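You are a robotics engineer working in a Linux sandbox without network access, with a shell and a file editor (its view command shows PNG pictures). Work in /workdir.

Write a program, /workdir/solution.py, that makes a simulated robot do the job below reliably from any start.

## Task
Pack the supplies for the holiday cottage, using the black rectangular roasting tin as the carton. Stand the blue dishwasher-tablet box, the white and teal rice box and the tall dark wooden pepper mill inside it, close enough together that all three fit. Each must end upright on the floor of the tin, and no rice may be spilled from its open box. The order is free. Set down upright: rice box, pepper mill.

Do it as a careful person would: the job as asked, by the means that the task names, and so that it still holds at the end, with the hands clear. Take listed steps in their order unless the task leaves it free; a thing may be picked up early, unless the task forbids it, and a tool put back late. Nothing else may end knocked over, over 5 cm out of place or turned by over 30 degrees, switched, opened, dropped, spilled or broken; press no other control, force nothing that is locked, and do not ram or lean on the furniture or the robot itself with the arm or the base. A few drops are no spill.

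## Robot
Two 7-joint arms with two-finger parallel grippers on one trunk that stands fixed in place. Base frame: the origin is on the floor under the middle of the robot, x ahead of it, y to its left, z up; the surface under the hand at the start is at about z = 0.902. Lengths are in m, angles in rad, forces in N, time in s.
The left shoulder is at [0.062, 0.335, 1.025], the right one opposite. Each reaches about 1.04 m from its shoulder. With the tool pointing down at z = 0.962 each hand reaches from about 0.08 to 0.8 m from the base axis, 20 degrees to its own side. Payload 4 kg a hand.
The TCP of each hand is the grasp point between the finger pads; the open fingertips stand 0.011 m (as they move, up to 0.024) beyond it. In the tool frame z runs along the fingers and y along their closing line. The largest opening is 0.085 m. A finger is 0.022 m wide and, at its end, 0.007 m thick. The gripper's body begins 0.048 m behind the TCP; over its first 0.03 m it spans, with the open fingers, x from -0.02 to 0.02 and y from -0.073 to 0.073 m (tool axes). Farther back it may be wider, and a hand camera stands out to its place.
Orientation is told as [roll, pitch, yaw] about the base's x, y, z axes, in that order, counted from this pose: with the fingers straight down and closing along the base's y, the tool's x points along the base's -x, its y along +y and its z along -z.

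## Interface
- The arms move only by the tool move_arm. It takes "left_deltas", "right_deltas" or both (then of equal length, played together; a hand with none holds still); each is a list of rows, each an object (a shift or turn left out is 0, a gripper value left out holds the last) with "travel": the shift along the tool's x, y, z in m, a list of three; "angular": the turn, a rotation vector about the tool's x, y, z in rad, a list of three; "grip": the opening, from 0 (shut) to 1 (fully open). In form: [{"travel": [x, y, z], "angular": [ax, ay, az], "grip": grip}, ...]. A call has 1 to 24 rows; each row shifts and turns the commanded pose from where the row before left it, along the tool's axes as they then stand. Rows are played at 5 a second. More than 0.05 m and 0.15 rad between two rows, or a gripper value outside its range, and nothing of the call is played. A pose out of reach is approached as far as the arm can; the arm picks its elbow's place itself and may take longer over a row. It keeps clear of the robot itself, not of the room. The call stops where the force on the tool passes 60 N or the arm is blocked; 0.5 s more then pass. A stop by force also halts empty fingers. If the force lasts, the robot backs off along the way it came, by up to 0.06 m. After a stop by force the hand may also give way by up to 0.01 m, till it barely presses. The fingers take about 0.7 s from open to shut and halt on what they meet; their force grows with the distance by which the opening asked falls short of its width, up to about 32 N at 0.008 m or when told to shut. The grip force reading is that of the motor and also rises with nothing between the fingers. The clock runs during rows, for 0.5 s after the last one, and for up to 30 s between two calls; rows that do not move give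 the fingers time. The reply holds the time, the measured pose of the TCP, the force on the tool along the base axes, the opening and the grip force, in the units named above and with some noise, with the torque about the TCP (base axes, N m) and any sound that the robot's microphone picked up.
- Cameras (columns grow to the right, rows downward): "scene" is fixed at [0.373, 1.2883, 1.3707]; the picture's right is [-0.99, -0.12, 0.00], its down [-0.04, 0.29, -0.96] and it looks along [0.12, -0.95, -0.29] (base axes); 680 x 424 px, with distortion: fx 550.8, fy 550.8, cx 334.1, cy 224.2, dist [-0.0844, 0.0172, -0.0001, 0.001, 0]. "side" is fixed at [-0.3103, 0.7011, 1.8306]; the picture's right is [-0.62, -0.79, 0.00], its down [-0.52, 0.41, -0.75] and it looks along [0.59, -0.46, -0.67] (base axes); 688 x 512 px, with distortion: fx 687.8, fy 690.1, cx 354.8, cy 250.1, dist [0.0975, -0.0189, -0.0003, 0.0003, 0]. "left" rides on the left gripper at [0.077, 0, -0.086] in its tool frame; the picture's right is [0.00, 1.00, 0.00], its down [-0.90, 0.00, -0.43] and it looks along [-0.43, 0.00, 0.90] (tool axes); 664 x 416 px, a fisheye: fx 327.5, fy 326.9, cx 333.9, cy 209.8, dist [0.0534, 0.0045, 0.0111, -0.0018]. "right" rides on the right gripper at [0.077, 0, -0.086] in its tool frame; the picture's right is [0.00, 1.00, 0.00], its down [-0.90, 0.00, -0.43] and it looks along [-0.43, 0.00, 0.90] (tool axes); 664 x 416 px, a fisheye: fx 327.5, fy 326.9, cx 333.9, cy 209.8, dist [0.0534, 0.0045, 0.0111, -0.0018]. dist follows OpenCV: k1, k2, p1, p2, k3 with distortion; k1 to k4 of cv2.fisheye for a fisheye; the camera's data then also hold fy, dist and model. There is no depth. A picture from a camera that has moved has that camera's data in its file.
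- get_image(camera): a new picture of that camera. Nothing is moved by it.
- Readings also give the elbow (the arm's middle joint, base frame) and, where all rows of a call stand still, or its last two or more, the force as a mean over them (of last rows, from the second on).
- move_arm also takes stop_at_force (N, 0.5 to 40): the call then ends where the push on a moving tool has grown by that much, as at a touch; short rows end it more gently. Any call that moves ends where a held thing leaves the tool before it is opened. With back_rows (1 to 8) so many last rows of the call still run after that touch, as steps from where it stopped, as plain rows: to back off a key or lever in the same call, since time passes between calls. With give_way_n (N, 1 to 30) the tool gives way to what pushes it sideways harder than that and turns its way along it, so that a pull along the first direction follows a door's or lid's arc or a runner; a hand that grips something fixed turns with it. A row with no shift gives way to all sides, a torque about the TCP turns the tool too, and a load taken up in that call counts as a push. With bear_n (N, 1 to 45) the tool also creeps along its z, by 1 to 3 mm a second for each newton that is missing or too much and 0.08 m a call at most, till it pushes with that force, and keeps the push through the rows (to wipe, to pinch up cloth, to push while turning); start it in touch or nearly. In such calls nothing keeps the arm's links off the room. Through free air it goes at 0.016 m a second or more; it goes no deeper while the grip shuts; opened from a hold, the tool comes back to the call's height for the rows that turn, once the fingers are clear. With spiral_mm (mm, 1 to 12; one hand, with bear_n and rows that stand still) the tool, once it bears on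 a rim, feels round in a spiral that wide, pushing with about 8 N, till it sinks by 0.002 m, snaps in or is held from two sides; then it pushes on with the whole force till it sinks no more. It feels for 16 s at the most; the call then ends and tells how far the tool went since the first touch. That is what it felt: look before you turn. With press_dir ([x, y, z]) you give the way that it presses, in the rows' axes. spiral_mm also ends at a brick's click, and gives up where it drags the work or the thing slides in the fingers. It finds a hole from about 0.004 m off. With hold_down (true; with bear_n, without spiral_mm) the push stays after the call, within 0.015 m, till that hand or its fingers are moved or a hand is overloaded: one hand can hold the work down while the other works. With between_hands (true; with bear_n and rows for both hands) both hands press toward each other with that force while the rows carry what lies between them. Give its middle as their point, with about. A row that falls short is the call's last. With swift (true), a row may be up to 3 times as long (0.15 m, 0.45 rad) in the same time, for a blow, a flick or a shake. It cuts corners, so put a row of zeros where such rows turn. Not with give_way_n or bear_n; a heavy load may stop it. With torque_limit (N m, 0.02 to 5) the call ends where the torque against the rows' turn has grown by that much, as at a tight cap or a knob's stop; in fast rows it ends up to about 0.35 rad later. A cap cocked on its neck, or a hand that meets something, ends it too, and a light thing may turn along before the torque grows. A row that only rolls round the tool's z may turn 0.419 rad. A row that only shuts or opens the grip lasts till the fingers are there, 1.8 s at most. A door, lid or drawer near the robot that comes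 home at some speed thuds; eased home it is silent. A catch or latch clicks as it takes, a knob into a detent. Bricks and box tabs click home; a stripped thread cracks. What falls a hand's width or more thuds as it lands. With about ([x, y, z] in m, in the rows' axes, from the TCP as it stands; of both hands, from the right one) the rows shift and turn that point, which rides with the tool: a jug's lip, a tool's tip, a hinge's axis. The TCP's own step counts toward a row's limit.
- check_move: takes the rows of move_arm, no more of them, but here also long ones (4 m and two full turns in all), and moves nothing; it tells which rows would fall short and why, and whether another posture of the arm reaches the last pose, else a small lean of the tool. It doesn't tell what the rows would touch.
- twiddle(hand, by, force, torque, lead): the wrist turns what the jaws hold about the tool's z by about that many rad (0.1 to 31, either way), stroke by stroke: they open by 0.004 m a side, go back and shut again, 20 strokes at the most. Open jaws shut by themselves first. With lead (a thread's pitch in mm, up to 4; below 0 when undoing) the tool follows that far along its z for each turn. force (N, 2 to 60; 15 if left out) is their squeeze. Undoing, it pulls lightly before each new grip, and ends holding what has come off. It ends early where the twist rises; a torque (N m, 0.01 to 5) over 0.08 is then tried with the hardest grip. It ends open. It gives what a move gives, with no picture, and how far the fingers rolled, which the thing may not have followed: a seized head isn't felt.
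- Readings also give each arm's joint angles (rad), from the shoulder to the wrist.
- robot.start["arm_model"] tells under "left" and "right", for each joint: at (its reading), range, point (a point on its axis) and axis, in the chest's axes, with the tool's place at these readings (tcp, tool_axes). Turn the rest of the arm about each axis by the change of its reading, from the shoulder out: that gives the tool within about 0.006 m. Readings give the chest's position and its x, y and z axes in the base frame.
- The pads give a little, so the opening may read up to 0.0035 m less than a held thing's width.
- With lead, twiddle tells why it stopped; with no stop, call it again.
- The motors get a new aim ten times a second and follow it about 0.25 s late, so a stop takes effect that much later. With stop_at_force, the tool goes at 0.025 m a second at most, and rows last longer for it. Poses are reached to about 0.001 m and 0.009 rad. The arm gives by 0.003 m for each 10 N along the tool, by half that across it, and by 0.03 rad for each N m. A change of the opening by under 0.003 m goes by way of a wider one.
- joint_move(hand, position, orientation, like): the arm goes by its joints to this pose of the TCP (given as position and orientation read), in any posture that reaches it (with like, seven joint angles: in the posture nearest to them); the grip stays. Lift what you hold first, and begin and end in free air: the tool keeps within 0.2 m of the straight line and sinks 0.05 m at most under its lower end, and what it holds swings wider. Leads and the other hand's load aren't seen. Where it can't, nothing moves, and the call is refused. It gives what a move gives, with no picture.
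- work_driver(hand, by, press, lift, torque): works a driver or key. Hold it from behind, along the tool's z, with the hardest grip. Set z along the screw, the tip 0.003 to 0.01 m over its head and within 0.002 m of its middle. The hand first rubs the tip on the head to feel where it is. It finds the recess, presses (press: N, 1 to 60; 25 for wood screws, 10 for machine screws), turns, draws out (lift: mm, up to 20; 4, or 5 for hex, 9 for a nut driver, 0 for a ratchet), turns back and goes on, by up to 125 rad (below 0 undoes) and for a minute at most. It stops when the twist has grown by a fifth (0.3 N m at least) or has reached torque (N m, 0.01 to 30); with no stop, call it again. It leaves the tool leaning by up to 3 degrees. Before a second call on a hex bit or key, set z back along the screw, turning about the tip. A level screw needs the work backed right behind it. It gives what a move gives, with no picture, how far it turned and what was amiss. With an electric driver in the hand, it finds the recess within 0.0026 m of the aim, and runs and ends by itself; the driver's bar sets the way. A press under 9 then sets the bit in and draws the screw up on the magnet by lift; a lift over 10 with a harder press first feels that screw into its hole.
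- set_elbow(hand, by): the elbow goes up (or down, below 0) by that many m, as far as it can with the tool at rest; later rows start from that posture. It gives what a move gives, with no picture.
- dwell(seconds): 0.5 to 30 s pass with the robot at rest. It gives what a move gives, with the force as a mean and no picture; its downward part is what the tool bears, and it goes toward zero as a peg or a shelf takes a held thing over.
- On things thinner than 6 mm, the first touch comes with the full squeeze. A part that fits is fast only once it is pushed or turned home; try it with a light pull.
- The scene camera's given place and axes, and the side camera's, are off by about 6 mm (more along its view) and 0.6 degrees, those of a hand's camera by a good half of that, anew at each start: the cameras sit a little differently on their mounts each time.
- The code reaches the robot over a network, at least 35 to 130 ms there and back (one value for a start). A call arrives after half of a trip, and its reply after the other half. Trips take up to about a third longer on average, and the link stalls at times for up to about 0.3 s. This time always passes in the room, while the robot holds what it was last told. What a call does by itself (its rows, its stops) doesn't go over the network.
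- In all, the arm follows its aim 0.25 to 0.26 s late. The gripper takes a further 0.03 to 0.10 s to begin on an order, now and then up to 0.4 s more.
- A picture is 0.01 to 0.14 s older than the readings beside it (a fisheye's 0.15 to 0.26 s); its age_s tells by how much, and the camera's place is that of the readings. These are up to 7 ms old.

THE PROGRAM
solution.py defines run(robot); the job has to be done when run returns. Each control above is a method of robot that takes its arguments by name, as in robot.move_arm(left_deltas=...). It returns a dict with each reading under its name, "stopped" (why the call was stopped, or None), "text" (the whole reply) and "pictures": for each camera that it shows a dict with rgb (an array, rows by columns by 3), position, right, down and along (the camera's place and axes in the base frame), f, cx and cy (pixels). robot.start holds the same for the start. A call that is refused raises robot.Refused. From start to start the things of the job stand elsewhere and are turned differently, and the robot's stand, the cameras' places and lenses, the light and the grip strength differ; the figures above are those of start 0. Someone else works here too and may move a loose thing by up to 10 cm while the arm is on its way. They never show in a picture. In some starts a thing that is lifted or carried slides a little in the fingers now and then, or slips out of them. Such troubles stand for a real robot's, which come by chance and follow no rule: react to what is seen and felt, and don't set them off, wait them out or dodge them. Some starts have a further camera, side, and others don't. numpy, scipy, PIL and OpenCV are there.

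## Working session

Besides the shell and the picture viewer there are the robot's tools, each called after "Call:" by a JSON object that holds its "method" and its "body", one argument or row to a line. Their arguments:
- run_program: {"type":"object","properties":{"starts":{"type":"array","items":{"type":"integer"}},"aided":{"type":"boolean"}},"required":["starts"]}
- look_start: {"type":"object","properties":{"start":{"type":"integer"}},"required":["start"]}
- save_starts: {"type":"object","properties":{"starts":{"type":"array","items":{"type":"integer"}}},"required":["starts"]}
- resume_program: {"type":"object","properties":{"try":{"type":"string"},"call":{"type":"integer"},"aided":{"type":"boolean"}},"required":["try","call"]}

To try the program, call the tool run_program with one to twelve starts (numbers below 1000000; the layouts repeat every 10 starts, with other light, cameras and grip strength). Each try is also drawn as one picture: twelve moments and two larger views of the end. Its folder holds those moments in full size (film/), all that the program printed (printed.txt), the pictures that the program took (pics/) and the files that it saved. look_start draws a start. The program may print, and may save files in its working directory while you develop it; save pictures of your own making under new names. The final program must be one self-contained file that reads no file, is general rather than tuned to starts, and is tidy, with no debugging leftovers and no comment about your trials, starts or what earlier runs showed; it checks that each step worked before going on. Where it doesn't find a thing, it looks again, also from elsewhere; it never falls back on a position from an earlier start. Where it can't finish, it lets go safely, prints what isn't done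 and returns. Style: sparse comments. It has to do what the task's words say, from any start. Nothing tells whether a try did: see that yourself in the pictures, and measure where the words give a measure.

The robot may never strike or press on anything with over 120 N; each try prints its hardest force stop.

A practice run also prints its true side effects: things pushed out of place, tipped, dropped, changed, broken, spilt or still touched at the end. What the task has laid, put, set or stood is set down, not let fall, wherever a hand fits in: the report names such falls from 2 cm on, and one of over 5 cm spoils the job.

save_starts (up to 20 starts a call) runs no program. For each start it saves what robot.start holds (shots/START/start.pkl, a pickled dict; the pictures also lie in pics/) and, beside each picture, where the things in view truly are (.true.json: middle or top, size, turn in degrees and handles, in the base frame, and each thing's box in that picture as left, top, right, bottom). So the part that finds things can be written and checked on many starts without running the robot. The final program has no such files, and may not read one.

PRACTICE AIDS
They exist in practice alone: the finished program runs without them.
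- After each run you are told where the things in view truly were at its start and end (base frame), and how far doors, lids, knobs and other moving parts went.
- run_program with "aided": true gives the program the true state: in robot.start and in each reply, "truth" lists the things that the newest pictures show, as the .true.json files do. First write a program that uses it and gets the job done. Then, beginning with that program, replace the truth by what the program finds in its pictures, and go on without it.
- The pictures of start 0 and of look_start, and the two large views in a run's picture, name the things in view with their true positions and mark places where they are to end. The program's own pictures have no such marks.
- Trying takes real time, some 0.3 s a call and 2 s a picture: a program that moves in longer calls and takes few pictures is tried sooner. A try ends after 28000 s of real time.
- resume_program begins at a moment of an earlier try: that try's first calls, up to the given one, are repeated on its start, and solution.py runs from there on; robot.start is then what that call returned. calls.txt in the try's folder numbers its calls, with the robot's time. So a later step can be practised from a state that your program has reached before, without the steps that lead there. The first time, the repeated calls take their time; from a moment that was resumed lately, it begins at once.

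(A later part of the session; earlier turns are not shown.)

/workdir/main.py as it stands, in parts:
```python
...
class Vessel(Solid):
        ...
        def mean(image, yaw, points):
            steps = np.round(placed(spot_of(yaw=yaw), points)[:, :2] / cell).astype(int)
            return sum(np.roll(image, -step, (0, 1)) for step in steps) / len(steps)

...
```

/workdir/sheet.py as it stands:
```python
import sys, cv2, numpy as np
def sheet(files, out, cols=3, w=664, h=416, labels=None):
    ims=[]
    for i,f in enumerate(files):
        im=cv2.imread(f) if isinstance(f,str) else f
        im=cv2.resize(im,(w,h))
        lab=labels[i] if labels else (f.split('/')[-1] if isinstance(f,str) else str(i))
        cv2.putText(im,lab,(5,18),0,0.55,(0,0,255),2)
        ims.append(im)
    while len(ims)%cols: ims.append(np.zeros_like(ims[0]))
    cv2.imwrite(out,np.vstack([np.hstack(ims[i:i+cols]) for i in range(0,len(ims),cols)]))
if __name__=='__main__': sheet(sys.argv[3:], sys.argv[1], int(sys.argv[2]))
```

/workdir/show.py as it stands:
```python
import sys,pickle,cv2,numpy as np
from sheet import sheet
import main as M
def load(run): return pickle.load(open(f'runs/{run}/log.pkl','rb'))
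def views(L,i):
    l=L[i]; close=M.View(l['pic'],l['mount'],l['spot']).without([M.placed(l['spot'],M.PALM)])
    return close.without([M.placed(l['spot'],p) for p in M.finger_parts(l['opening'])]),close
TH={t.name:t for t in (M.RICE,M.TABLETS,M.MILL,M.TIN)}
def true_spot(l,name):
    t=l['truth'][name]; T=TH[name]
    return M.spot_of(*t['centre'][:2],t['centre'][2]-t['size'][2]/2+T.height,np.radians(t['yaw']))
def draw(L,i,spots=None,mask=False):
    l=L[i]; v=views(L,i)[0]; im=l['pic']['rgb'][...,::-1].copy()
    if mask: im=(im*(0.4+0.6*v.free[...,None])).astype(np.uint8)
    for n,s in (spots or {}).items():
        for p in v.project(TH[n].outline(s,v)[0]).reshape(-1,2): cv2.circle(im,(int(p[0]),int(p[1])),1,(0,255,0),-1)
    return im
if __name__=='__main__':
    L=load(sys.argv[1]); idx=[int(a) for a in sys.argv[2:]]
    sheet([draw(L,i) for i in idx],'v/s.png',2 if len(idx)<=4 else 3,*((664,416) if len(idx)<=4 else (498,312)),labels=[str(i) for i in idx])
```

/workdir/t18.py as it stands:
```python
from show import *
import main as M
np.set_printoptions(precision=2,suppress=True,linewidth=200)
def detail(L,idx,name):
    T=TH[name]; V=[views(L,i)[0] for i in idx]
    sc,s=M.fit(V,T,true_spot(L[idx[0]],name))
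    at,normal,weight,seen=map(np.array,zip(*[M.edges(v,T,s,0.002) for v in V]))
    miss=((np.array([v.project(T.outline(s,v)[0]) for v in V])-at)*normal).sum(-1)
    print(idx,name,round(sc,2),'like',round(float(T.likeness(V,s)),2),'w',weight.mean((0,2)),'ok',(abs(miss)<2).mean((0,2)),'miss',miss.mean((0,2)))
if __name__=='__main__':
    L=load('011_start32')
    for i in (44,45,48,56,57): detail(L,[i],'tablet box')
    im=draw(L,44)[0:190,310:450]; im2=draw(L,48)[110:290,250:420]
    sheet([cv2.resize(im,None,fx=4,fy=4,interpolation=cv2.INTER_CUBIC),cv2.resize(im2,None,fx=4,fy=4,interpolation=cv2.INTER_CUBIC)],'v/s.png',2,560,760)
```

Call:
{"method": "run_program", "body": {
  "starts": [71,72,73,74,76,77,78,79],
  "aided": true
}}

```text
start 71: the program ran to its end; ended at 354 s after 161 calls; force stops 0; side effects: none; picture: runs/015_start71/film.png
truly, at the start (base frame, m): dishwasher tablet box middle [0.69, -0.259, 0.992], turned -90.0 degrees; roasting tin top [0.53, 0.44, 0.908], turned 0.0 degrees; fragrant rice box middle [0.58, -0.302, 0.99], turned 168.0 degrees; pepper mill middle [0.872, 0.481, 0.981], turned -90.0 degrees; roasting tin middle [0.53, 0.44, 0.936], turned 0.0 degrees; teaspoon middle [0.55, 0.585, 0.911], turned 5.0 degrees; mug middle [0.52, 0.67, 0.951], turned 110.0 degrees; soap dispenser pump middle [0.69, 0.63, 1.062], slid to -0.0 (shut 0.0, open 0.013); table spoon middle [0.801, 0.393, 0.99], turned 129.0 degrees; small whisk middle [0.801, 0.382, 1.004], turned -69.0 degrees; soap dispenser middle [0.69, 0.62, 0.972], turned -90.0 degrees; washing-up liquid cap middle [0.785, 0.565, 1.12], turned -55.0 degrees; fork middle [0.816, 0.418, 0.984], turned -38.0 degrees; tap spout middle [0.814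, -0.11, 1.16], turned to -0.0 degrees (shut 0.0, open 40.0); bowl scraper middle [0.826, 0.368, 0.997], turned -64.0 degrees
truly, at the end (base frame, m): dishwasher tablet box middle [0.56, 0.408, 0.995], turned -1.0 degrees; roasting tin top [0.53, 0.44, 0.908], turned 0.0 degrees; fragrant rice box middle [0.442, 0.442, 0.993], turned 90.0 degrees; pepper mill middle [0.872, 0.481, 0.981], turned -90.0 degrees; dishwasher tablet middle [0.512, 0.408, 0.932], turned -1.0 degrees; dishwasher tablet middle [0.544, 0.408, 0.932], turned -1.0 degrees; dishwasher tablet middle [0.576, 0.407, 0.932], turned -1.0 degrees; roasting tin middle [0.53, 0.44, 0.936], turned 0.0 degrees; dishwasher tablet middle [0.607, 0.407, 0.932], turned -1.0 degrees; small whisk middle [0.801, 0.382, 1.004], turned -69.0 degrees; table spoon middle [0.801, 0.393, 0.99], turned 129.0 degrees; dish rack wing middle [0.726, -0.551, 1.04], turned to -0.0 degrees (shut 72.0, open 0.0); cup shelf middle [0.729, -0.418, 0.965], turned to -0.0 degrees (shut 85.0, open 0.0); dish rack middle [0.721, -0.569, 1.049], turned -90.0 degrees; washing-up liquid cap middle [0.785, 0.565, 1.12], turned -55.0 degrees; soap dispenser pump middle [0.69, 0.63, 1.062], slid to -0.0 (shut 0.0, open 0.013)
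truly, parts that move: soap dispenser pump slides from 0 (shut) to 13 (open) mm: -0 at the start, -0 to -0 on the way, -0 at the end; tap spout turns from 0 (shut) to 40 (open) degrees: -0 at the start, -0 to -0 on the way, -0 at the end; dish rack wing turns from 72 (shut) to 0 (open) degrees: -0 at the start, -0 to -0 on the way, -0 at the end; cup shelf turns from 85 (shut) to 0 (open) degrees: -0 at the start, -0 to -0 on the way, -0 at the end; pepper mill head turns from 0 (shut) to 360 (open) degrees: -0 at the start, -0 to -0 on the way, -0 at the end; spray bottle trigger turns from 0 (shut) to 20 (open) degrees: -0 at the start, -0 to -0 on the way, -0 at the end; tap lever turns from 0 (shut) to 30 (open) degrees: 0 at the start, 0 to 0 on the way, 0 at the end; tap heat collar turns from 0 (shut) to 70 (open) degrees: 0 at the start, 0 to 0 on the way, 0 at the end
Stopped: lost sight of the tablet box. Not packed: pepper mill. looks 51 t 354.2 picks 4 short 0 swings 8 moved 0

start 72: the program ran to its end; ended at 372 s after 177 calls; force stops 0; side effects: none; picture: runs/015_start72/film.png
truly, at the start (base frame, m): dishwasher tablet box middle [0.642, -0.328, 0.992], turned -142.0 degrees; roasting tin top [0.48, 0.39, 0.908], turned 0.0 degrees; fragrant rice box middle [0.501, -0.344, 0.99], turned -81.0 degrees; pepper mill middle [0.822, 0.431, 0.981], turned -90.0 degrees; roasting tin middle [0.48, 0.39, 0.936], turned 0.0 degrees; teaspoon middle [0.5, 0.535, 0.911], turned 5.0 degrees; table spoon middle [0.751, 0.343, 0.99], turned 129.0 degrees; sink plug middle [0.525, -0.08, 0.751], turned -90.0 degrees; small whisk middle [0.751, 0.332, 1.004], turned -69.0 degrees; mug middle [0.47, 0.62, 0.951], turned 110.0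 degrees; tap spout middle [0.764, -0.16, 1.16], turned to -0.0 degrees (shut 0.0, open 40.0); soap dispenser pump middle [0.64, 0.58, 1.062], slid to -0.0 (shut 0.0, open 0.013); tap lever middle [0.781, -0.141, 1.01], turned to 0.0 degrees (shut 0.0, open 30.0); bowl scraper middle [0.776, 0.318, 0.997], turned -64.0 degrees; washing-up liquid cap middle [0.735, 0.515, 1.12], turned -55.0 degrees; dishwasher tablet middle [0.629, -0.339, 0.929], turned -142.0 degrees
truly, at the end (base frame, m): dishwasher tablet box middle [0.509, 0.361, 0.995], turned 0.0 degrees; roasting tin top [0.48, 0.39, 0.908], turned 0.0 degrees; fragrant rice box middle [0.391, 0.393, 0.993], turned -90.0 degrees; pepper mill middle [0.539, 0.437, 0.985], turned -173.0 degrees; pepper mill head middle [0.539, 0.437, 1.091], turned to -0.0 degrees (shut 0.0, open 360.0); dishwasher tablet middle [0.461, 0.36, 0.932], turned 0.0 degrees; dishwasher tablet middle [0.493, 0.361, 0.932], turned 0.0 degrees; dishwasher tablet middle [0.525, 0.361, 0.932], turned 0.0 degrees; roasting tin middle [0.48, 0.39, 0.936], turned 0.0 degrees; dishwasher tablet middle [0.557, 0.36, 0.932], turned 0.0 degrees; washing-up liquid cap middle [0.735, 0.515, 1.12], turned -55.0 degrees; small whisk middle [0.751, 0.332, 1.004], turned -69.0 degrees; soap dispenser pump middle [0.64, 0.58, 1.062], slid to -0.0 (shut 0.0, open 0.013); tap spout middle [0.764, -0.16, 1.16], turned to -0.0 degrees (shut 0.0, open 40.0); table spoon middle [0.751, 0.343, 0.99], turned 129.0 degrees; cup shelf middle [0.679, -0.468, 0.965], turned to -0.0 degrees (shut 85.0, open 0.0)
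truly, parts that move: tap spout turns from 0 (shut) to 40 (open) degrees: -0 at the start, -0 to -0 on the way, -0 at the end; soap dispenser pump slides from 0 (shut) to 13 (open) mm: -0 at the start, -0 to -0 on the way, -0 at the end; tap lever turns from 0 (shut) to 30 (open) degrees: 0 at the start, 0 to 0 on the way, 0 at the end; pepper mill head turns from 0 (shut) to 360 (open) degrees: -0 at the start, -0 to -0 on the way, -0 at the end; cup shelf turns from 85 (shut) to 0 (open) degrees: -0 at the start, -0 to -0 on the way, -0 at the end; dish rack wing turns from 72 (shut) to 0 (open) degrees: -0 at the start, -0 to -0 on the way, -0 at the end; spray bottle trigger turns from 0 (shut) to 20 (open) degrees: -0 at the start, -0 to -0 on the way, -0 at the end; tap heat collar turns from 0 (shut) to 70 (open) degrees: 0 at the start, 0 to 0 on the way, 0 at the end
All three stand in the tin. looks 55 t 371.6 picks 5 short 0 swings 8 moved 0

start 73: the program ran to its end; ended at 401 s after 191 calls; force stops 0; side effects: none; picture: runs/015_start73/film.png
truly, at the start (base frame, m): dishwasher tablet box middle [0.601, -0.28, 0.992], turned -112.0 degrees; roasting tin top [0.48, 0.39, 0.908], turned 0.0 degrees; fragrant rice box middle [0.49, -0.327, 0.99], turned -90.0 degrees; pepper mill middle [0.822, 0.431, 0.981], turned -90.0 degrees; roasting tin middle [0.48, 0.39, 0.936], turned 0.0 degrees; dishwasher tablet middle [0.619, -0.236, 0.928], turned -112.0 degrees; dishwasher tablet middle [0.619, -0.236, 0.914], turned -112.0 degrees; dishwasher tablet middle [0.607, -0.266, 0.928], turned -112.0 degrees; table spoon middle [0.751, 0.343, 0.99], turned 129.0 degrees; teaspoon middle [0.5, 0.535, 0.911], turned 5.0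 degrees; small whisk middle [0.751, 0.332, 1.004], turned -69.0 degrees; dishwasher tablet middle [0.607, -0.266, 0.914], turned -112.0 degrees; dishwasher tablet middle [0.595, -0.296, 0.928], turned -112.0 degrees; tap spout middle [0.764, -0.159, 1.16], turned to -0.0 degrees (shut 0.0, open 40.0); mug middle [0.47, 0.62, 0.951], turned 110.0 degrees; soap dispenser pump middle [0.64, 0.58, 1.062], slid to -0.0 (shut 0.0, open 0.013)
truly, at the end (base frame, m): dishwasher tablet box middle [0.508, 0.361, 0.995], turned 0.0 degrees; roasting tin top [0.48, 0.39, 0.908], turned 0.0 degrees; fragrant rice box middle [0.39, 0.392, 0.993], turned -90.0 degrees; pepper mill middle [0.541, 0.43, 0.985], turned -173.0 degrees; pepper mill head middle [0.541, 0.43, 1.091], turned to -0.0 degrees (shut 0.0, open 360.0); dishwasher tablet middle [0.46, 0.361, 0.932], turned 0.0 degrees; dishwasher tablet middle [0.492, 0.36, 0.932], turned 0.0 degrees; dishwasher tablet middle [0.524, 0.36, 0.932], turned 0.0 degrees; roasting tin middle [0.48, 0.39, 0.936], turned 0.0 degrees; dishwasher tablet middle [0.46, 0.361, 0.918], turned 0.0 degrees; dishwasher tablet middle [0.556, 0.36, 0.932], turned 0.0 degrees; dishwasher tablet middle [0.492, 0.361, 0.918], turned 0.0 degrees; washing-up liquid cap middle [0.735, 0.515, 1.12], turned -55.0 degrees; small whisk middle [0.751, 0.332, 1.004], turned -69.0 degrees; soap dispenser pump middle [0.64, 0.58, 1.062], slid to -0.0 (shut 0.0, open 0.013); tap spout middle [0.764, -0.159, 1.16], turned to -0.0 degrees (shut 0.0, open 40.0)
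truly, parts that move: tap spout turns from 0 (shut) to 40 (open) degrees: -0 at the start, -0 to -0 on the way, -0 at the end; soap dispenser pump slides from 0 (shut) to 13 (open) mm: -0 at the start, -0 to -0 on the way, -0 at the end; cup shelf turns from 85 (shut) to 0 (open) degrees: -0 at the start, -0 to -0 on the way, -0 at the end; spray bottle trigger turns from 0 (shut) to 20 (open) degrees: -0 at the start, -0 to -0 on the way, -0 at the end; pepper mill head turns from 0 (shut) to 360 (open) degrees: -0 at the start, -0 to -0 on the way, -0 at the end; dish rack wing turns from 72 (shut) to 0 (open) degrees: -0 at the start, -0 to -0 on the way, -0 at the end; tap lever turns from 0 (shut) to 30 (open) degrees: 0 at the start, 0 to 0 on the way, 0 at the end; tap heat collar turns from 0 (shut) to 70 (open) degrees: 0 at the start, 0 to 0 on the way, 0 at the end
All three stand in the tin. looks 59 t 401.3 picks 5 short 0 swings 11 moved 0

start 74: the program ran to its end; ended at 385 s after 179 calls; force stops 0; side effects: none; picture: runs/015_start74/film.png
truly, at the start (base frame, m): dishwasher tablet box middle [0.559, -0.276, 0.992], turned 76.0 degrees; roasting tin top [0.43, 0.44, 0.908], turned 0.0 degrees; fragrant rice box middle [0.44, -0.277, 0.99], turned -90.0 degrees; pepper mill middle [0.772, 0.481, 0.981], turned -90.0 degrees; tap spout middle [0.714, -0.11, 1.16], turned to -0.0 degrees (shut 0.0, open 40.0); roasting tin middle [0.43, 0.44, 0.936], turned 0.0 degrees; tap lever middle [0.731, -0.091, 1.01], turned to 0.0 degrees (shut 0.0, open 30.0); dishwasher tablet middle [0.57, -0.23, 0.928], turned 76.0 degrees; dishwasher tablet middle [0.563, -0.262, 0.928], turned 76.0 degrees; tap heat collar middle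 [0.731, -0.122, 0.975], turned to 0.0 degrees (shut 0.0, open 70.0); dishwasher tablet middle [0.555, -0.293, 0.929], turned 76.0 degrees; table spoon middle [0.701, 0.393, 0.99], turned 129.0 degrees; small whisk middle [0.701, 0.382, 1.004], turned -69.0 degrees; bowl scraper middle [0.726, 0.368, 0.997], turned -64.0 degrees; slim spoon middle [0.747, 0.354, 1.004], turned 104.0 degrees; fork middle [0.716, 0.418, 0.984], turned -38.0 degrees
truly, at the end (base frame, m): dishwasher tablet box middle [0.462, 0.409, 0.995], turned 180.0 degrees; roasting tin top [0.43, 0.44, 0.908], turned 0.0 degrees; fragrant rice box middle [0.341, 0.442, 0.993], turned -90.0 degrees; pepper mill middle [0.49, 0.481, 0.985], turned -173.0 degrees; pepper mill head middle [0.49, 0.481, 1.091], turned to 0.0 degrees (shut 0.0, open 360.0); small whisk middle [0.701, 0.382, 1.004], turned -69.0 degrees; table spoon middle [0.701, 0.393, 0.99], turned 129.0 degrees; dishwasher tablet middle [0.446, 0.41, 0.932], turned 180.0 degrees; dishwasher tablet middle [0.478, 0.41, 0.932], turned 180.0 degrees; dishwasher tablet middle [0.414, 0.41, 0.932], turned 180.0 degrees; dishwasher tablet middle [0.51, 0.41, 0.932], turned 180.0 degrees; roasting tin middle [0.43, 0.44, 0.936], turned 0.0 degrees; tap spout middle [0.714, -0.11, 1.16], turned to -0.0 degrees (shut 0.0, open 40.0); washing-up liquid cap middle [0.685, 0.565, 1.12], turned -55.0 degrees; dish rack wing middle [0.626, -0.551, 1.04], turned to -0.0 degrees (shut 72.0, open 0.0); cup shelf middle [0.629, -0.418, 0.965], turned to -0.0 degrees (shut 85.0, open 0.0)
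truly, parts that move: tap spout turns from 0 (shut) to 40 (open) degrees: -0 at the start, -0 to -0 on the way, -0 at the end; tap lever turns from 0 (shut) to 30 (open) degrees: 0 at the start, 0 to 0 on the way, 0 at the end; tap heat collar turns from 0 (shut) to 70 (open) degrees: 0 at the start, 0 to 0 on the way, 0 at the end; dish rack wing turns from 72 (shut) to 0 (open) degrees: -0 at the start, -0 to -0 on the way, -0 at the end; cup shelf turns from 85 (shut) to 0 (open) degrees: -0 at the start, -0 to -0 on the way, -0 at the end; soap dispenser pump slides from 0 (shut) to 13 (open) mm: -0 at the start, -0 to -0 on the way, -0 at the end; pepper mill head turns from 0 (shut) to 360 (open) degrees: -0 at the start, -0 to -0 on the way, 0 at the end; spray bottle trigger turns from 0 (shut) to 20 (open) degrees: -0 at the start, -0 to -0 on the way, -0 at the end
All three stand in the tin. looks 55 t 385.0 picks 5 short 0 swings 9 moved 0

start 76: the program ran to its end; ended at 514 s after 242 calls; force stops 0; side effects: none; picture: runs/015_start76/film.png
truly, at the start (base frame, m): dishwasher tablet box middle [0.529, -0.242, 0.992], turned -98.0 degrees; roasting tin top [0.43, 0.44, 0.908], turned 0.0 degrees; fragrant rice box middle [0.44, -0.277, 0.99], turned -90.0 degrees; pepper mill middle [0.772, 0.481, 0.981], turned -90.0 degrees; roasting tin middle [0.43, 0.44, 0.936], turned 0.0 degrees; soap dispenser pump middle [0.59, 0.63, 1.062], slid to -0.0 (shut 0.0, open 0.013); table spoon middle [0.701, 0.393, 0.99], turned 129.0 degrees; small whisk middle [0.701, 0.382, 1.004], turned -69.0 degrees; washing-up liquid cap middle [0.685, 0.565, 1.12], turned -55.0 degrees; teaspoon middle [0.45, 0.585, 0.911], turned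 5.0 degrees; soap dispenser middle [0.59, 0.62, 0.972], turned -90.0 degrees; washing-up liquid middle [0.685, 0.565, 1.015], turned -55.0 degrees; fork middle [0.716, 0.418, 0.984], turned -38.0 degrees; tap spout middle [0.714, -0.11, 1.16], turned to -0.0 degrees (shut 0.0, open 40.0); mug middle [0.42, 0.67, 0.951], turned 110.0 degrees; bowl scraper middle [0.726, 0.368, 0.997], turned -64.0 degrees
truly, at the end (base frame, m): dishwasher tablet box middle [0.458, 0.41, 0.995], turned 0.0 degrees; roasting tin top [0.43, 0.44, 0.908], turned 0.0 degrees; fragrant rice box middle [0.342, 0.442, 0.993], turned -90.0 degrees; pepper mill middle [0.492, 0.487, 0.985], turned -177.0 degrees; pepper mill head middle [0.492, 0.487, 1.091], turned to -0.3 degrees (shut 0.0, open 360.0); small whisk middle [0.701, 0.382, 1.004], turned -69.0 degrees; table spoon middle [0.701, 0.393, 0.99], turned 129.0 degrees; dishwasher tablet middle [0.442, 0.41, 0.932], turned 0.0 degrees; dishwasher tablet middle [0.474, 0.41, 0.932], turned 0.0 degrees; dishwasher tablet middle [0.41, 0.41, 0.932], turned 0.0 degrees; dishwasher tablet middle [0.506, 0.41, 0.932], turned 0.0 degrees; tap spout middle [0.714, -0.11, 1.16], turned to -0.0 degrees (shut 0.0, open 40.0); roasting tin middle [0.43, 0.44, 0.936], turned 0.0 degrees; washing-up liquid cap middle [0.685, 0.565, 1.12], turned -55.0 degrees; dish rack wing middle [0.626, -0.551, 1.04], turned to -0.0 degrees (shut 72.0, open 0.0); cup shelf middle [0.629, -0.418, 0.965], turned to -0.0 degrees (shut 85.0, open 0.0)
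truly, parts that move: soap dispenser pump slides from 0 (shut) to 13 (open) mm: -0 at the start, -0 to -0 on the way, -0 at the end; tap spout turns from 0 (shut) to 40 (open) degrees: -0 at the start, -0 to -0 on the way, -0 at the end; tap lever turns from 0 (shut) to 30 (open) degrees: 0 at the start, 0 to 0 on the way, 0 at the end; pepper mill head turns from 0 (shut) to 360 (open) degrees: -0 at the start, -0.3 to -0 on the way, -0.3 at the end; tap heat collar turns from 0 (shut) to 70 (open) degrees: 0 at the start, 0 to 0 on the way, 0 at the end; dish rack wing turns from 72 (shut) to 0 (open) degrees: -0 at the start, -0 to -0 on the way, -0 at the end; cup shelf turns from 85 (shut) to 0 (open) degrees: -0 at the start, -0 to -0 on the way, -0 at the end; spray bottle trigger turns from 0 (shut) to 20 (open) degrees: -0 at the start, -0 to -0 on the way, -0 at the end
All three stand in the tin. looks 71 t 513.7 picks 8 short 0 swings 12 moved 0

start 77: the program ran to its end; ended at 389 s after 181 calls; force stops 0; side effects: none; picture: runs/015_start77/film.png
truly, at the start (base frame, m): dishwasher tablet box middle [0.647, -0.3, 0.992], turned 0.0 degrees; roasting tin top [0.444, 0.413, 0.908], turned 9.0 degrees; fragrant rice box middle [0.49, -0.277, 0.99], turned -90.0 degrees; pepper mill middle [0.822, 0.481, 0.981], turned -90.0 degrees; roasting tin middle [0.444, 0.413, 0.936], turned 9.0 degrees; tap spout middle [0.764, -0.11, 1.16], turned to -0.0 degrees (shut 0.0, open 40.0); table spoon middle [0.751, 0.393, 0.99], turned 129.0 degrees; small whisk middle [0.751, 0.382, 1.004], turned -69.0 degrees; teaspoon middle [0.5, 0.585, 0.911], turned 5.0 degrees; dishwasher tablet middle [0.599, -0.301, 0.929], turned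 0.0 degrees; mug middle [0.47, 0.67, 0.951], turned 110.0 degrees; bowl scraper middle [0.776, 0.368, 0.997], turned -64.0 degrees; dishwasher tablet middle [0.631, -0.301, 0.929], turned 0.0 degrees; tap lever middle [0.781, -0.091, 1.01], turned to 0.0 degrees (shut 0.0, open 30.0)
truly, at the end (base frame, m): dishwasher tablet box middle [0.481, 0.388, 0.995], turned -171.0 degrees; roasting tin top [0.444, 0.413, 0.908], turned 9.0 degrees; fragrant rice box middle [0.354, 0.4, 0.993], turned -81.0 degrees; pepper mill middle [0.498, 0.461, 0.985], turned -164.0 degrees; pepper mill head middle [0.498, 0.461, 1.091], turned to -0.0 degrees (shut 0.0, open 360.0); dishwasher tablet middle [0.433, 0.381, 0.932], turned -171.0 degrees; dishwasher tablet middle [0.465, 0.386, 0.932], turned -171.0 degrees; dishwasher tablet middle [0.496, 0.391, 0.932], turned -171.0 degrees; dishwasher tablet middle [0.528, 0.395, 0.932], turned -171.0 degrees; roasting tin middle [0.444, 0.413, 0.936], turned 9.0 degrees; dishwasher tablet middle [0.496, 0.39, 0.918], turned -171.0 degrees; small whisk middle [0.751, 0.382, 1.004], turned -69.0 degrees; table spoon middle [0.751, 0.393, 0.99], turned 129.0 degrees; dish rack wing middle [0.676, -0.551, 1.04], turned to -0.0 degrees (shut 72.0, open 0.0); cup shelf middle [0.679, -0.418, 0.965], turned to -0.0 degrees (shut 85.0, open 0.0); dish rack middle [0.671, -0.569, 1.049], turned -90.0 degrees
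truly, parts that move: tap spout turns from 0 (shut) to 40 (open) degrees: -0 at the start, -0 to -0 on the way, -0 at the end; tap lever turns from 0 (shut) to 30 (open) degrees: 0 at the start, 0 to 0 on the way, 0 at the end; soap dispenser pump slides from 0 (shut) to 13 (open) mm: -0 at the start, -0 to -0 on the way, -0 at the end; dish rack wing turns from 72 (shut) to 0 (open) degrees: -0 at the start, -0 to -0 on the way, -0 at the end; cup shelf turns from 85 (shut) to 0 (open) degrees: -0 at the start, -0 to -0 on the way, -0 at the end; pepper mill head turns from 0 (shut) to 360 (open) degrees: -0 at the start, -0 to -0 on the way, -0 at the end; spray bottle trigger turns from 0 (shut) to 20 (open) degrees: -0 at the start, -0 to -0 on the way, -0 at the end; tap heat collar turns from 0 (shut) to 70 (open) degrees: 0 at the start, 0 to 0 on the way, 0 at the end
All three stand in the tin. looks 55 t 388.5 picks 5 short 0 swings 9 moved 0

start 78: the program ran to its end; ended at 414 s after 191 calls; force stops 0; side effects: none; picture: runs/015_start78/film.png
truly, at the start (base frame, m): dishwasher tablet box middle [0.609, -0.252, 0.991], turned -13.0 degrees; roasting tin top [0.48, 0.39, 0.908], turned 0.0 degrees; fragrant rice box middle [0.49, -0.327, 0.99], turned -90.0 degrees; pepper mill middle [0.822, 0.431, 0.981], turned -90.0 degrees; roasting tin middle [0.48, 0.39, 0.936], turned 0.0 degrees; dishwasher tablet middle [0.562, -0.242, 0.928], turned -13.0 degrees; table spoon middle [0.751, 0.343, 0.99], turned 129.0 degrees; small whisk middle [0.751, 0.332, 1.004], turned -69.0 degrees; dishwasher tablet middle [0.593, -0.249, 0.928], turned -13.0 degrees; dishwasher tablet middle [0.625, -0.257, 0.928], turned -13.0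 degrees; tap spout middle [0.764, -0.16, 1.16], turned to -0.0 degrees (shut 0.0, open 40.0); teaspoon middle [0.5, 0.535, 0.911], turned 5.0 degrees; bowl scraper middle [0.776, 0.318, 0.997], turned -64.0 degrees; fork middle [0.766, 0.368, 0.984], turned -38.0 degrees; dishwasher tablet middle [0.656, -0.264, 0.928], turned -13.0 degrees; slim spoon middle [0.797, 0.304, 1.004], turned 104.0 degrees
truly, at the end (base frame, m): dishwasher tablet box middle [0.508, 0.363, 0.995], turned 0.0 degrees; roasting tin top [0.48, 0.39, 0.908], turned 0.0 degrees; fragrant rice box middle [0.39, 0.392, 0.993], turned -90.0 degrees; pepper mill middle [0.541, 0.431, 0.985], turned -173.0 degrees; pepper mill head middle [0.541, 0.431, 1.091], turned to 0.0 degrees (shut 0.0, open 360.0); dishwasher tablet middle [0.46, 0.363, 0.932], turned 0.0 degrees; dishwasher tablet middle [0.492, 0.363, 0.932], turned 0.0 degrees; dishwasher tablet middle [0.524, 0.362, 0.932], turned 0.0 degrees; roasting tin middle [0.48, 0.39, 0.936], turned 0.0 degrees; dishwasher tablet middle [0.555, 0.363, 0.932], turned 0.0 degrees; washing-up liquid cap middle [0.735, 0.515, 1.12], turned -55.0 degrees; small whisk middle [0.751, 0.332, 1.004], turned -69.0 degrees; tap spout middle [0.764, -0.16, 1.16], turned to -0.0 degrees (shut 0.0, open 40.0); soap dispenser pump middle [0.64, 0.58, 1.062], slid to -0.0 (shut 0.0, open 0.013); table spoon middle [0.751, 0.343, 0.99], turned 129.0 degrees; cup shelf middle [0.679, -0.468, 0.965], turned to -0.0 degrees (shut 85.0, open 0.0)
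truly, parts that move: tap spout turns from 0 (shut) to 40 (open) degrees: -0 at the start, -0 to -0 on the way, -0 at the end; soap dispenser pump slides from 0 (shut) to 13 (open) mm: -0 at the start, -0 to -0 on the way, -0 at the end; cup shelf turns from 85 (shut) to 0 (open) degrees: -0 at the start, -0 to -0 on the way, -0 at the end; spray bottle trigger turns from 0 (shut) to 20 (open) degrees: -0 at the start, -0 to -0 on the way, -0 at the end; pepper mill head turns from 0 (shut) to 360 (open) degrees: -0 at the start, -0 to -0 on the way, 0 at the end; dish rack wing turns from 72 (shut) to 0 (open) degrees: -0 at the start, -0 to -0 on the way, -0 at the end; tap lever turns from 0 (shut) to 30 (open) degrees: 0 at the start, 0 to 0 on the way, 0 at the end; tap heat collar turns from 0 (shut) to 70 (open) degrees: 0 at the start, 0 to 0 on the way, 0 at the end
All three stand in the tin. looks 59 t 414.1 picks 5 short 0 swings 11 moved 0

start 79: the program ran to its end; ended at 420 s after 196 calls; force stops 0; side effects: none; picture: runs/015_start79/film.png
truly, at the start (base frame, m): dishwasher tablet box middle [0.699, -0.339, 0.992], turned 153.0 degrees; roasting tin top [0.53, 0.39, 0.908], turned 0.0 degrees; fragrant rice box middle [0.54, -0.327, 0.99], turned -90.0 degrees; pepper mill middle [0.872, 0.431, 0.981], turned -90.0 degrees; roasting tin middle [0.53, 0.39, 0.936], turned 0.0 degrees; teaspoon middle [0.55, 0.535, 0.911], turned 5.0 degrees; mug middle [0.52, 0.62, 0.951], turned 110.0 degrees; soap dispenser pump middle [0.69, 0.58, 1.062], slid to -0.0 (shut 0.0, open 0.013); tap spout middle [0.814, -0.16, 1.16], turned to -0.0 degrees (shut 0.0, open 40.0); table spoon middle [0.801, 0.343, 0.99], turned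 129.0 degrees; sink plug middle [0.575, -0.08, 0.751], turned -90.0 degrees; small whisk middle [0.801, 0.332, 1.004], turned -69.0 degrees; soap dispenser middle [0.69, 0.57, 0.972], turned -90.0 degrees; tap lever middle [0.831, -0.141, 1.01], turned to 0.0 degrees (shut 0.0, open 30.0); washing-up liquid cap middle [0.785, 0.515, 1.12], turned -55.0 degrees; tap heat collar middle [0.831, -0.172, 0.975], turned to 0.0 degrees (shut 0.0, open 70.0)
truly, at the end (base frame, m): dishwasher tablet box middle [0.561, 0.359, 0.995], turned 180.0 degrees; roasting tin top [0.53, 0.39, 0.908], turned 0.0 degrees; fragrant rice box middle [0.441, 0.392, 0.993], turned -90.0 degrees; pepper mill middle [0.589, 0.429, 0.985], turned -169.0 degrees; pepper mill head middle [0.589, 0.429, 1.091], turned to -0.0 degrees (shut 0.0, open 360.0); dishwasher tablet middle [0.514, 0.358, 0.932], turned 180.0 degrees; dishwasher tablet middle [0.545, 0.359, 0.932], turned 180.0 degrees; roasting tin middle [0.53, 0.39, 0.936], turned 0.0 degrees; dishwasher tablet middle [0.577, 0.359, 0.932], turned 180.0 degrees; dishwasher tablet middle [0.609, 0.358, 0.932], turned 179.0 degrees; soap dispenser pump middle [0.69, 0.58, 1.062], slid to -0.0 (shut 0.0, open 0.013); washing-up liquid cap middle [0.785, 0.515, 1.12], turned -55.0 degrees; small whisk middle [0.801, 0.332, 1.004], turned -69.0 degrees; tap spout middle [0.814, -0.16, 1.16], turned to -0.0 degrees (shut 0.0, open 40.0); table spoon middle [0.801, 0.343, 0.99], turned 129.0 degrees; teaspoon middle [0.55, 0.535, 0.911], turned 5.0 degrees
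truly, parts that move: soap dispenser pump slides from 0 (shut) to 13 (open) mm: -0 at the start, -0 to -0 on the way, -0 at the end; tap spout turns from 0 (shut) to 40 (open) degrees: -0 at the start, -0 to -0 on the way, -0 at the end; tap lever turns from 0 (shut) to 30 (open) degrees: 0 at the start, 0 to 0 on the way, 0 at the end; tap heat collar turns from 0 (shut) to 70 (open) degrees: 0 at the start, 0 to 0 on the way, 0 at the end; cup shelf turns from 85 (shut) to 0 (open) degrees: -0 at the start, -0 to -0 on the way, -0 at the end; dish rack wing turns from 72 (shut) to 0 (open) degrees: -0 at the start, -0 to -0 on the way, -0 at the end; spray bottle trigger turns from 0 (shut) to 20 (open) degrees: -0 at the start, -0 to -0 on the way, -0 at the end; pepper mill head turns from 0 (shut) to 360 (open) degrees: -0 at the start, -0 to -0 on the way, -0 at the end
All three stand in the tin. looks 61 t 420.3 picks 6 short 0 swings 7 moved 0
```

```bash
cd /workdir; grep -E "fit tablet|look|calib" runs/015_start71/dev.txt | awk '$1+0>=305 || /calib/' | sed 's/  */ /g; s/ -\?0\.000 -\?0\.000\]/]/g; s/\b0\.\([0-9][0-9][0-9]\)/.\1/g' | cut -c1-140; python - <<'E'
from t18 import *
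L=load('015_start71'); n=len(L)
for i in range(n-7,n): detail(L,[i],'tablet box')
sheet([draw(L,i) for i in (n-7,n-6,n-5,n-4)],'v/s.png',2,664,416)
E
```

```text
 38.5 calibrate True [2.787 4.316 4.819 -5.448 -3.710 .267]
 75.6 calibrate True [1.170 1.149 -7.945 -.336 2.348 .953]
 319.3 look #44
 319.3 fit tablet box 0.54 [.565 .407 1.086 -.009] ERR u4.9 v-1.1 z1.2 a0.5 tilt0
 319.3 fit tablet box 0.68 [.494 .405 1.087 .053] ERR u-65.8 v-4.5 z2.9 a4.0 tilt0 [0.53, 0.37, 0.68, 0.49]
 321.9 look #45
 321.9 fit tablet box 0.63 [.565 .407 1.087 -.011] ERR u4.8 v-1.4 z2.5 a0.4 tilt0
 321.9 fit tablet box 0.76 [.458 .432 1.084 -1.539] ERR u-102.9 v22.1 z-0.6 a-87.2 tilt0 [0.63, 0.76, 0.53, 0.65]
 325.5 look #46
 325.5 fit tablet box 0.74 [.565 .406 1.086 -.010] ERR u4.7 v-1.6 z1.3 a0.4 tilt0
 325.5 fit tablet box 0.74 [.565 .406 1.086 -.010] ERR u4.6 v-1.6 z1.3 a0.4 tilt0 [0.74, 0.68, 0.72, 0.54]
 330.4 look #47
 330.4 fit tablet box 0.72 [.565 .407 1.085 -.009] ERR u4.6 v-1.3 z0.4 a0.5 tilt0
 330.4 fit tablet box 0.77 [.501 .407 1.090 -.021] ERR u-59.0 v-2.2 z5.3 a-0.2 tilt0 [0.72, 0.75, 0.73, 0.77]
 336.1 look #48
 336.1 fit tablet box 0.75 [.564 .407 1.084 -.009] ERR u4.4 v-1.3 z-0.0 a0.5 tilt0
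 336.1 fit tablet box 0.75 [.564 .407 1.084 -.009] ERR u4.4 v-1.3 z-0.4 a0.5 tilt0 [0.75, 0.68, 0.63, 0.63]
 342.6 look #49
 342.6 fit tablet box 0.76 [.564 .407 1.084 -.009] ERR u4.5 v-1.4 z-0.2 a0.5 tilt0
 342.6 fit tablet box 0.76 [.564 .407 1.084 -.009] ERR u4.5 v-1.4 z-0.4 a0.5 tilt0 [0.76, 0.74, 0.44, 0.5]
 347.3 look #50
 347.3 fit tablet box 0.61 [.565 .407 1.085 -.008] ERR u4.6 v-1.3 z0.4 a0.5 tilt0
 347.3 fit tablet box 0.72 [.433 .459 1.084 -1.569] ERR u-127.7 v48.9 z-0.5 a-88.9 tilt0 [0.61, 0.54, 0.63, 0.72]
[44] tablet box 0.62 like 0.67 w [0.46 0.95 1.   0.96] ok [0.93 1.   1.   1.  ] miss [-0.4   0.26  0.03  0.33]
[45] tablet box 0.72 like 0.66 w [0.73 0.95 1.   0.96] ok [1. 1. 1. 1.] miss [-1.08  0.34 -0.28  0.44]
[46] tablet box 0.79 like 0.67 w [0.91 0.98 1.   0.99] ok [1. 1. 1. 1.] miss [-0.19  0.29 -0.15  0.31]
[47] tablet box 0.65 like 0.67 w [0.5  0.98 1.   0.95] ok [1. 1. 1. 1.] miss [-0.54  0.49 -0.22  0.35]
[48] tablet box 0.87 like 0.71 w [0.98 0.97 1.   1.  ] ok [1. 1. 1. 1.] miss [-0.34  0.51 -0.11  0.42]
[49] tablet box 0.66 like 0.58 w [0.82 0.99 1.   0.95] ok [1. 1. 1. 1.] miss [-0.07  0.42 -0.17  0.44]
[50] tablet box 0.56 like 0.62 w [0.41 0.93 1.   0.95] ok [1. 1. 1. 1.] miss [-0.69  0.25 -0.14  0.26]
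```

View /workdir/v/s.png

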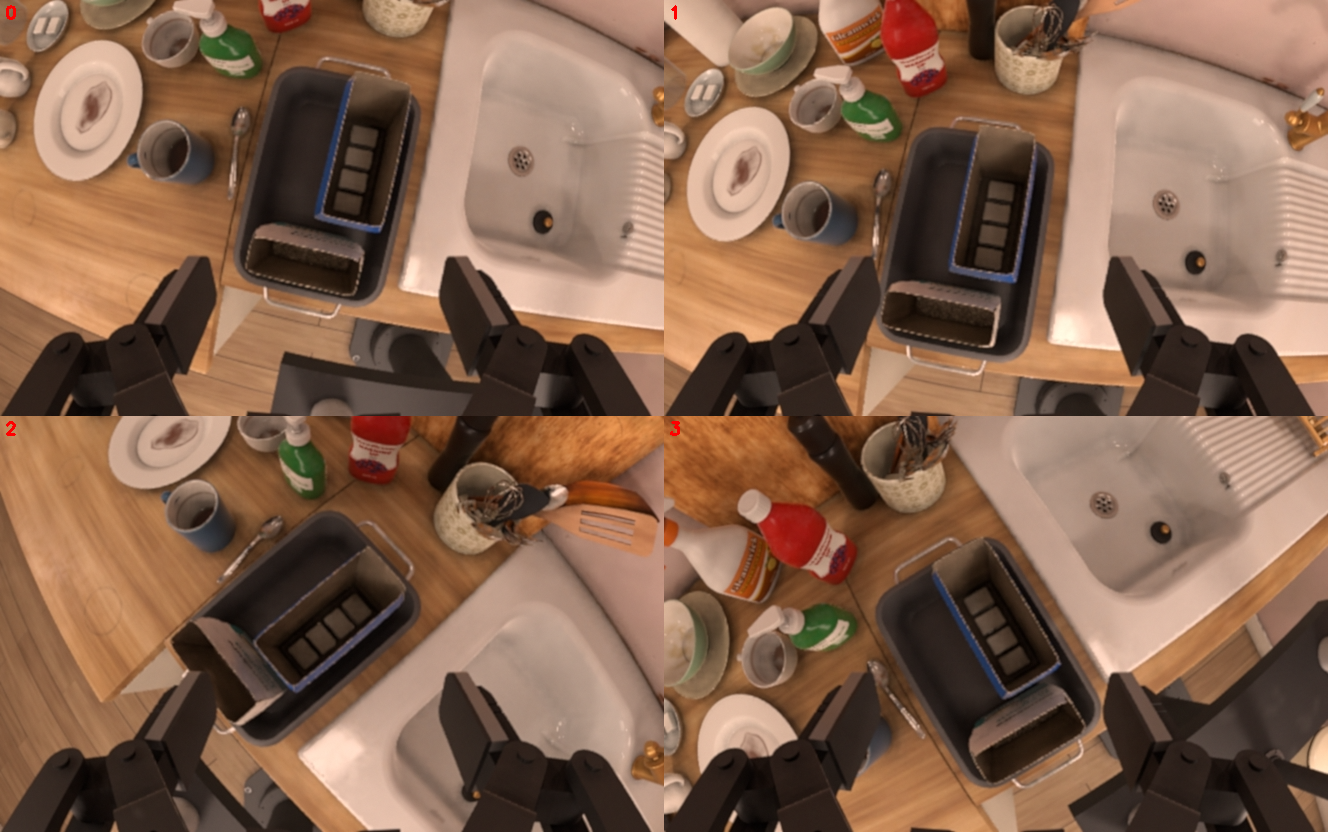

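```bash
cd /workdir; cat > t20.py <<'E'
from show import *
import glob,os
np.set_printoptions(precision=2,suppress=True,linewidth=200)
RUNS=[os.path.basename(r) for r in sorted(glob.glob('runs/0*')) if r>='runs/007' and os.path.exists(r+'/log.pkl') and r not in('runs/008_start5','runs/010_start32','runs/011_start32','runs/009_start32','runs/007_start3','runs/007_start7','runs/009_start3','runs/009_start7')]
def est(rgb):
    p=rgb[::4,::4].reshape(-1,3).astype(float); m=p.min(1); w=np.median(p[m>=np.percentile(m,90)],0); return w
if __name__=='__main__':
  for r in RUNS:
    L=load(r); out=''
    for side in ('left','right'):
        W=np.array([est(l['pic']['rgb']) for l in L if l['side']==side]); q=W/W.mean(1,keepdims=True); c=q[:,0]-q[:,2]
        out+=f" | {side[0]} first {c[0]:.2f} med {np.median(c):.2f} rng {c.min():.2f} {c.max():.2f} g {np.median(q[:,1]):.2f} lvl {np.median(W.mean(1)):.0f} {W.mean(1).min():.0f}"
    print(r[4:],out)
E
python t20.py
```

```text
start1  | l first -0.02 med -0.01 rng -0.04 0.33 g 0.99 lvl 187 143 | r first -0.04 med -0.04 rng -0.05 -0.01 g 1.00 lvl 202 173
start2  | l first 0.02 med 0.03 rng -0.01 0.23 g 1.01 lvl 174 136 | r first -0.03 med -0.03 rng -0.04 0.01 g 1.01 lvl 190 166
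start4  | l first -0.04 med -0.05 rng -0.07 0.09 g 1.00 lvl 192 145 | r first -0.04 med -0.03 rng -0.04 -0.01 g 1.00 lvl 209 176
start5  | l first 0.07 med 0.06 rng 0.03 0.19 g 1.01 lvl 178 140 | r first -0.06 med -0.06 rng -0.07 -0.03 g 1.02 lvl 176 150
start6  | l first -0.02 med -0.01 rng -0.03 0.08 g 1.01 lvl 187 145 | r first -0.10 med -0.09 rng -0.10 -0.05 g 1.01 lvl 210 174
start8  | l first 0.07 med 0.07 rng 0.04 0.25 g 1.00 lvl 170 125 | r first -0.06 med -0.05 rng -0.07 -0.04 g 1.00 lvl 177 162
start9  | l first -0.02 med -0.02 rng -0.05 0.24 g 1.01 lvl 194 139 | r first -0.03 med -0.03 rng -0.04 -0.02 g 1.01 lvl 182 158
start21  | l first 0.07 med 0.07 rng 0.05 0.34 g 0.99 lvl 192 148 | r first 0.05 med 0.05 rng 0.04 0.11 g 0.99 lvl 183 160
start44  | l first -0.05 med -0.05 rng -0.07 0.11 g 1.00 lvl 193 148 | r first -0.03 med -0.03 rng -0.04 -0.01 g 1.00 lvl 193 163
start56  | l first 0.01 med 0.02 rng 0.00 0.16 g 1.01 lvl 184 153 | r first 0.09 med 0.09 rng 0.08 0.15 g 1.00 lvl 174 152
start3  | l first -0.07 med -0.07 rng -0.10 0.26 g 1.01 lvl 190 132 | r first 0.05 med 0.06 rng 0.05 0.14 g 1.01 lvl 177 141
start32  | l first -0.06 med -0.06 rng -0.10 0.16 g 0.98 lvl 177 132 | r first -0.06 med -0.06 rng -0.07 -0.04 g 1.01 lvl 193 172
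start65  | l first 0.14 med 0.13 rng 0.10 0.30 g 0.99 lvl 177 135 | r first 0.01 med 0.02 rng 0.01 0.05 g 1.00 lvl 177 154
start7  | l first 0.07 med 0.08 rng 0.06 0.31 g 0.99 lvl 191 144 | r first 0.03 med 0.04 rng 0.03 0.05 g 1.00 lvl 196 176
start117  | l first 0.04 med 0.04 rng 0.02 0.24 g 0.99 lvl 189 150 | r first -0.07 med -0.07 rng -0.08 -0.03 g 1.01 lvl 204 183
start70  | l first 0.04 med 0.03 rng 0.00 0.21 g 1.01 lvl 168 135 | r first 0.03 med 0.04 rng 0.02 0.06 g 1.00 lvl 200 188
start71  | l first 0.32 med 0.31 rng 0.30 0.36 g 0.97 lvl 175 151 | r first 0.02 med 0.02 rng 0.01 0.05 g 1.00 lvl 182 160
start72  | l first 0.02 med 0.02 rng -0.01 0.21 g 0.99 lvl 185 140 | r first -0.02 med -0.02 rng -0.03 -0.01 g 1.00 lvl 188 165
start73  | l first 0.13 med 0.13 rng 0.10 0.29 g 1.00 lvl 176 151 | r first 0.02 med 0.03 rng 0.02 0.13 g 1.01 lvl 196 163
start74  | l first 0.02 med 0.02 rng 0.00 0.22 g 1.01 lvl 179 137 | r first 0.03 med 0.04 rng 0.02 0.07 g 0.99 lvl 179 161
start76  | l first 0.03 med 0.02 rng 0.01 0.26 g 1.01 lvl 199 159 | r first 0.05 med 0.06 rng 0.05 0.11 g 1.01 lvl 184 157
start77  | l first 0.08 med 0.07 rng 0.05 0.27 g 1.01 lvl 170 134 | r first 0.07 med 0.07 rng 0.06 0.09 g 1.01 lvl 185 159
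start78  | l first 0.09 med 0.09 rng 0.07 0.28 g 0.99 lvl 204 158 | r first -0.01 med -0.01 rng -0.01 0.02 g 1.01 lvl 222 193
start79  | l first -0.01 med -0.02 rng -0.05 0.32 g 1.00 lvl 192 153 | r first -0.03 med -0.03 rng -0.04 -0.01 g 1.00 lvl 198 177
```

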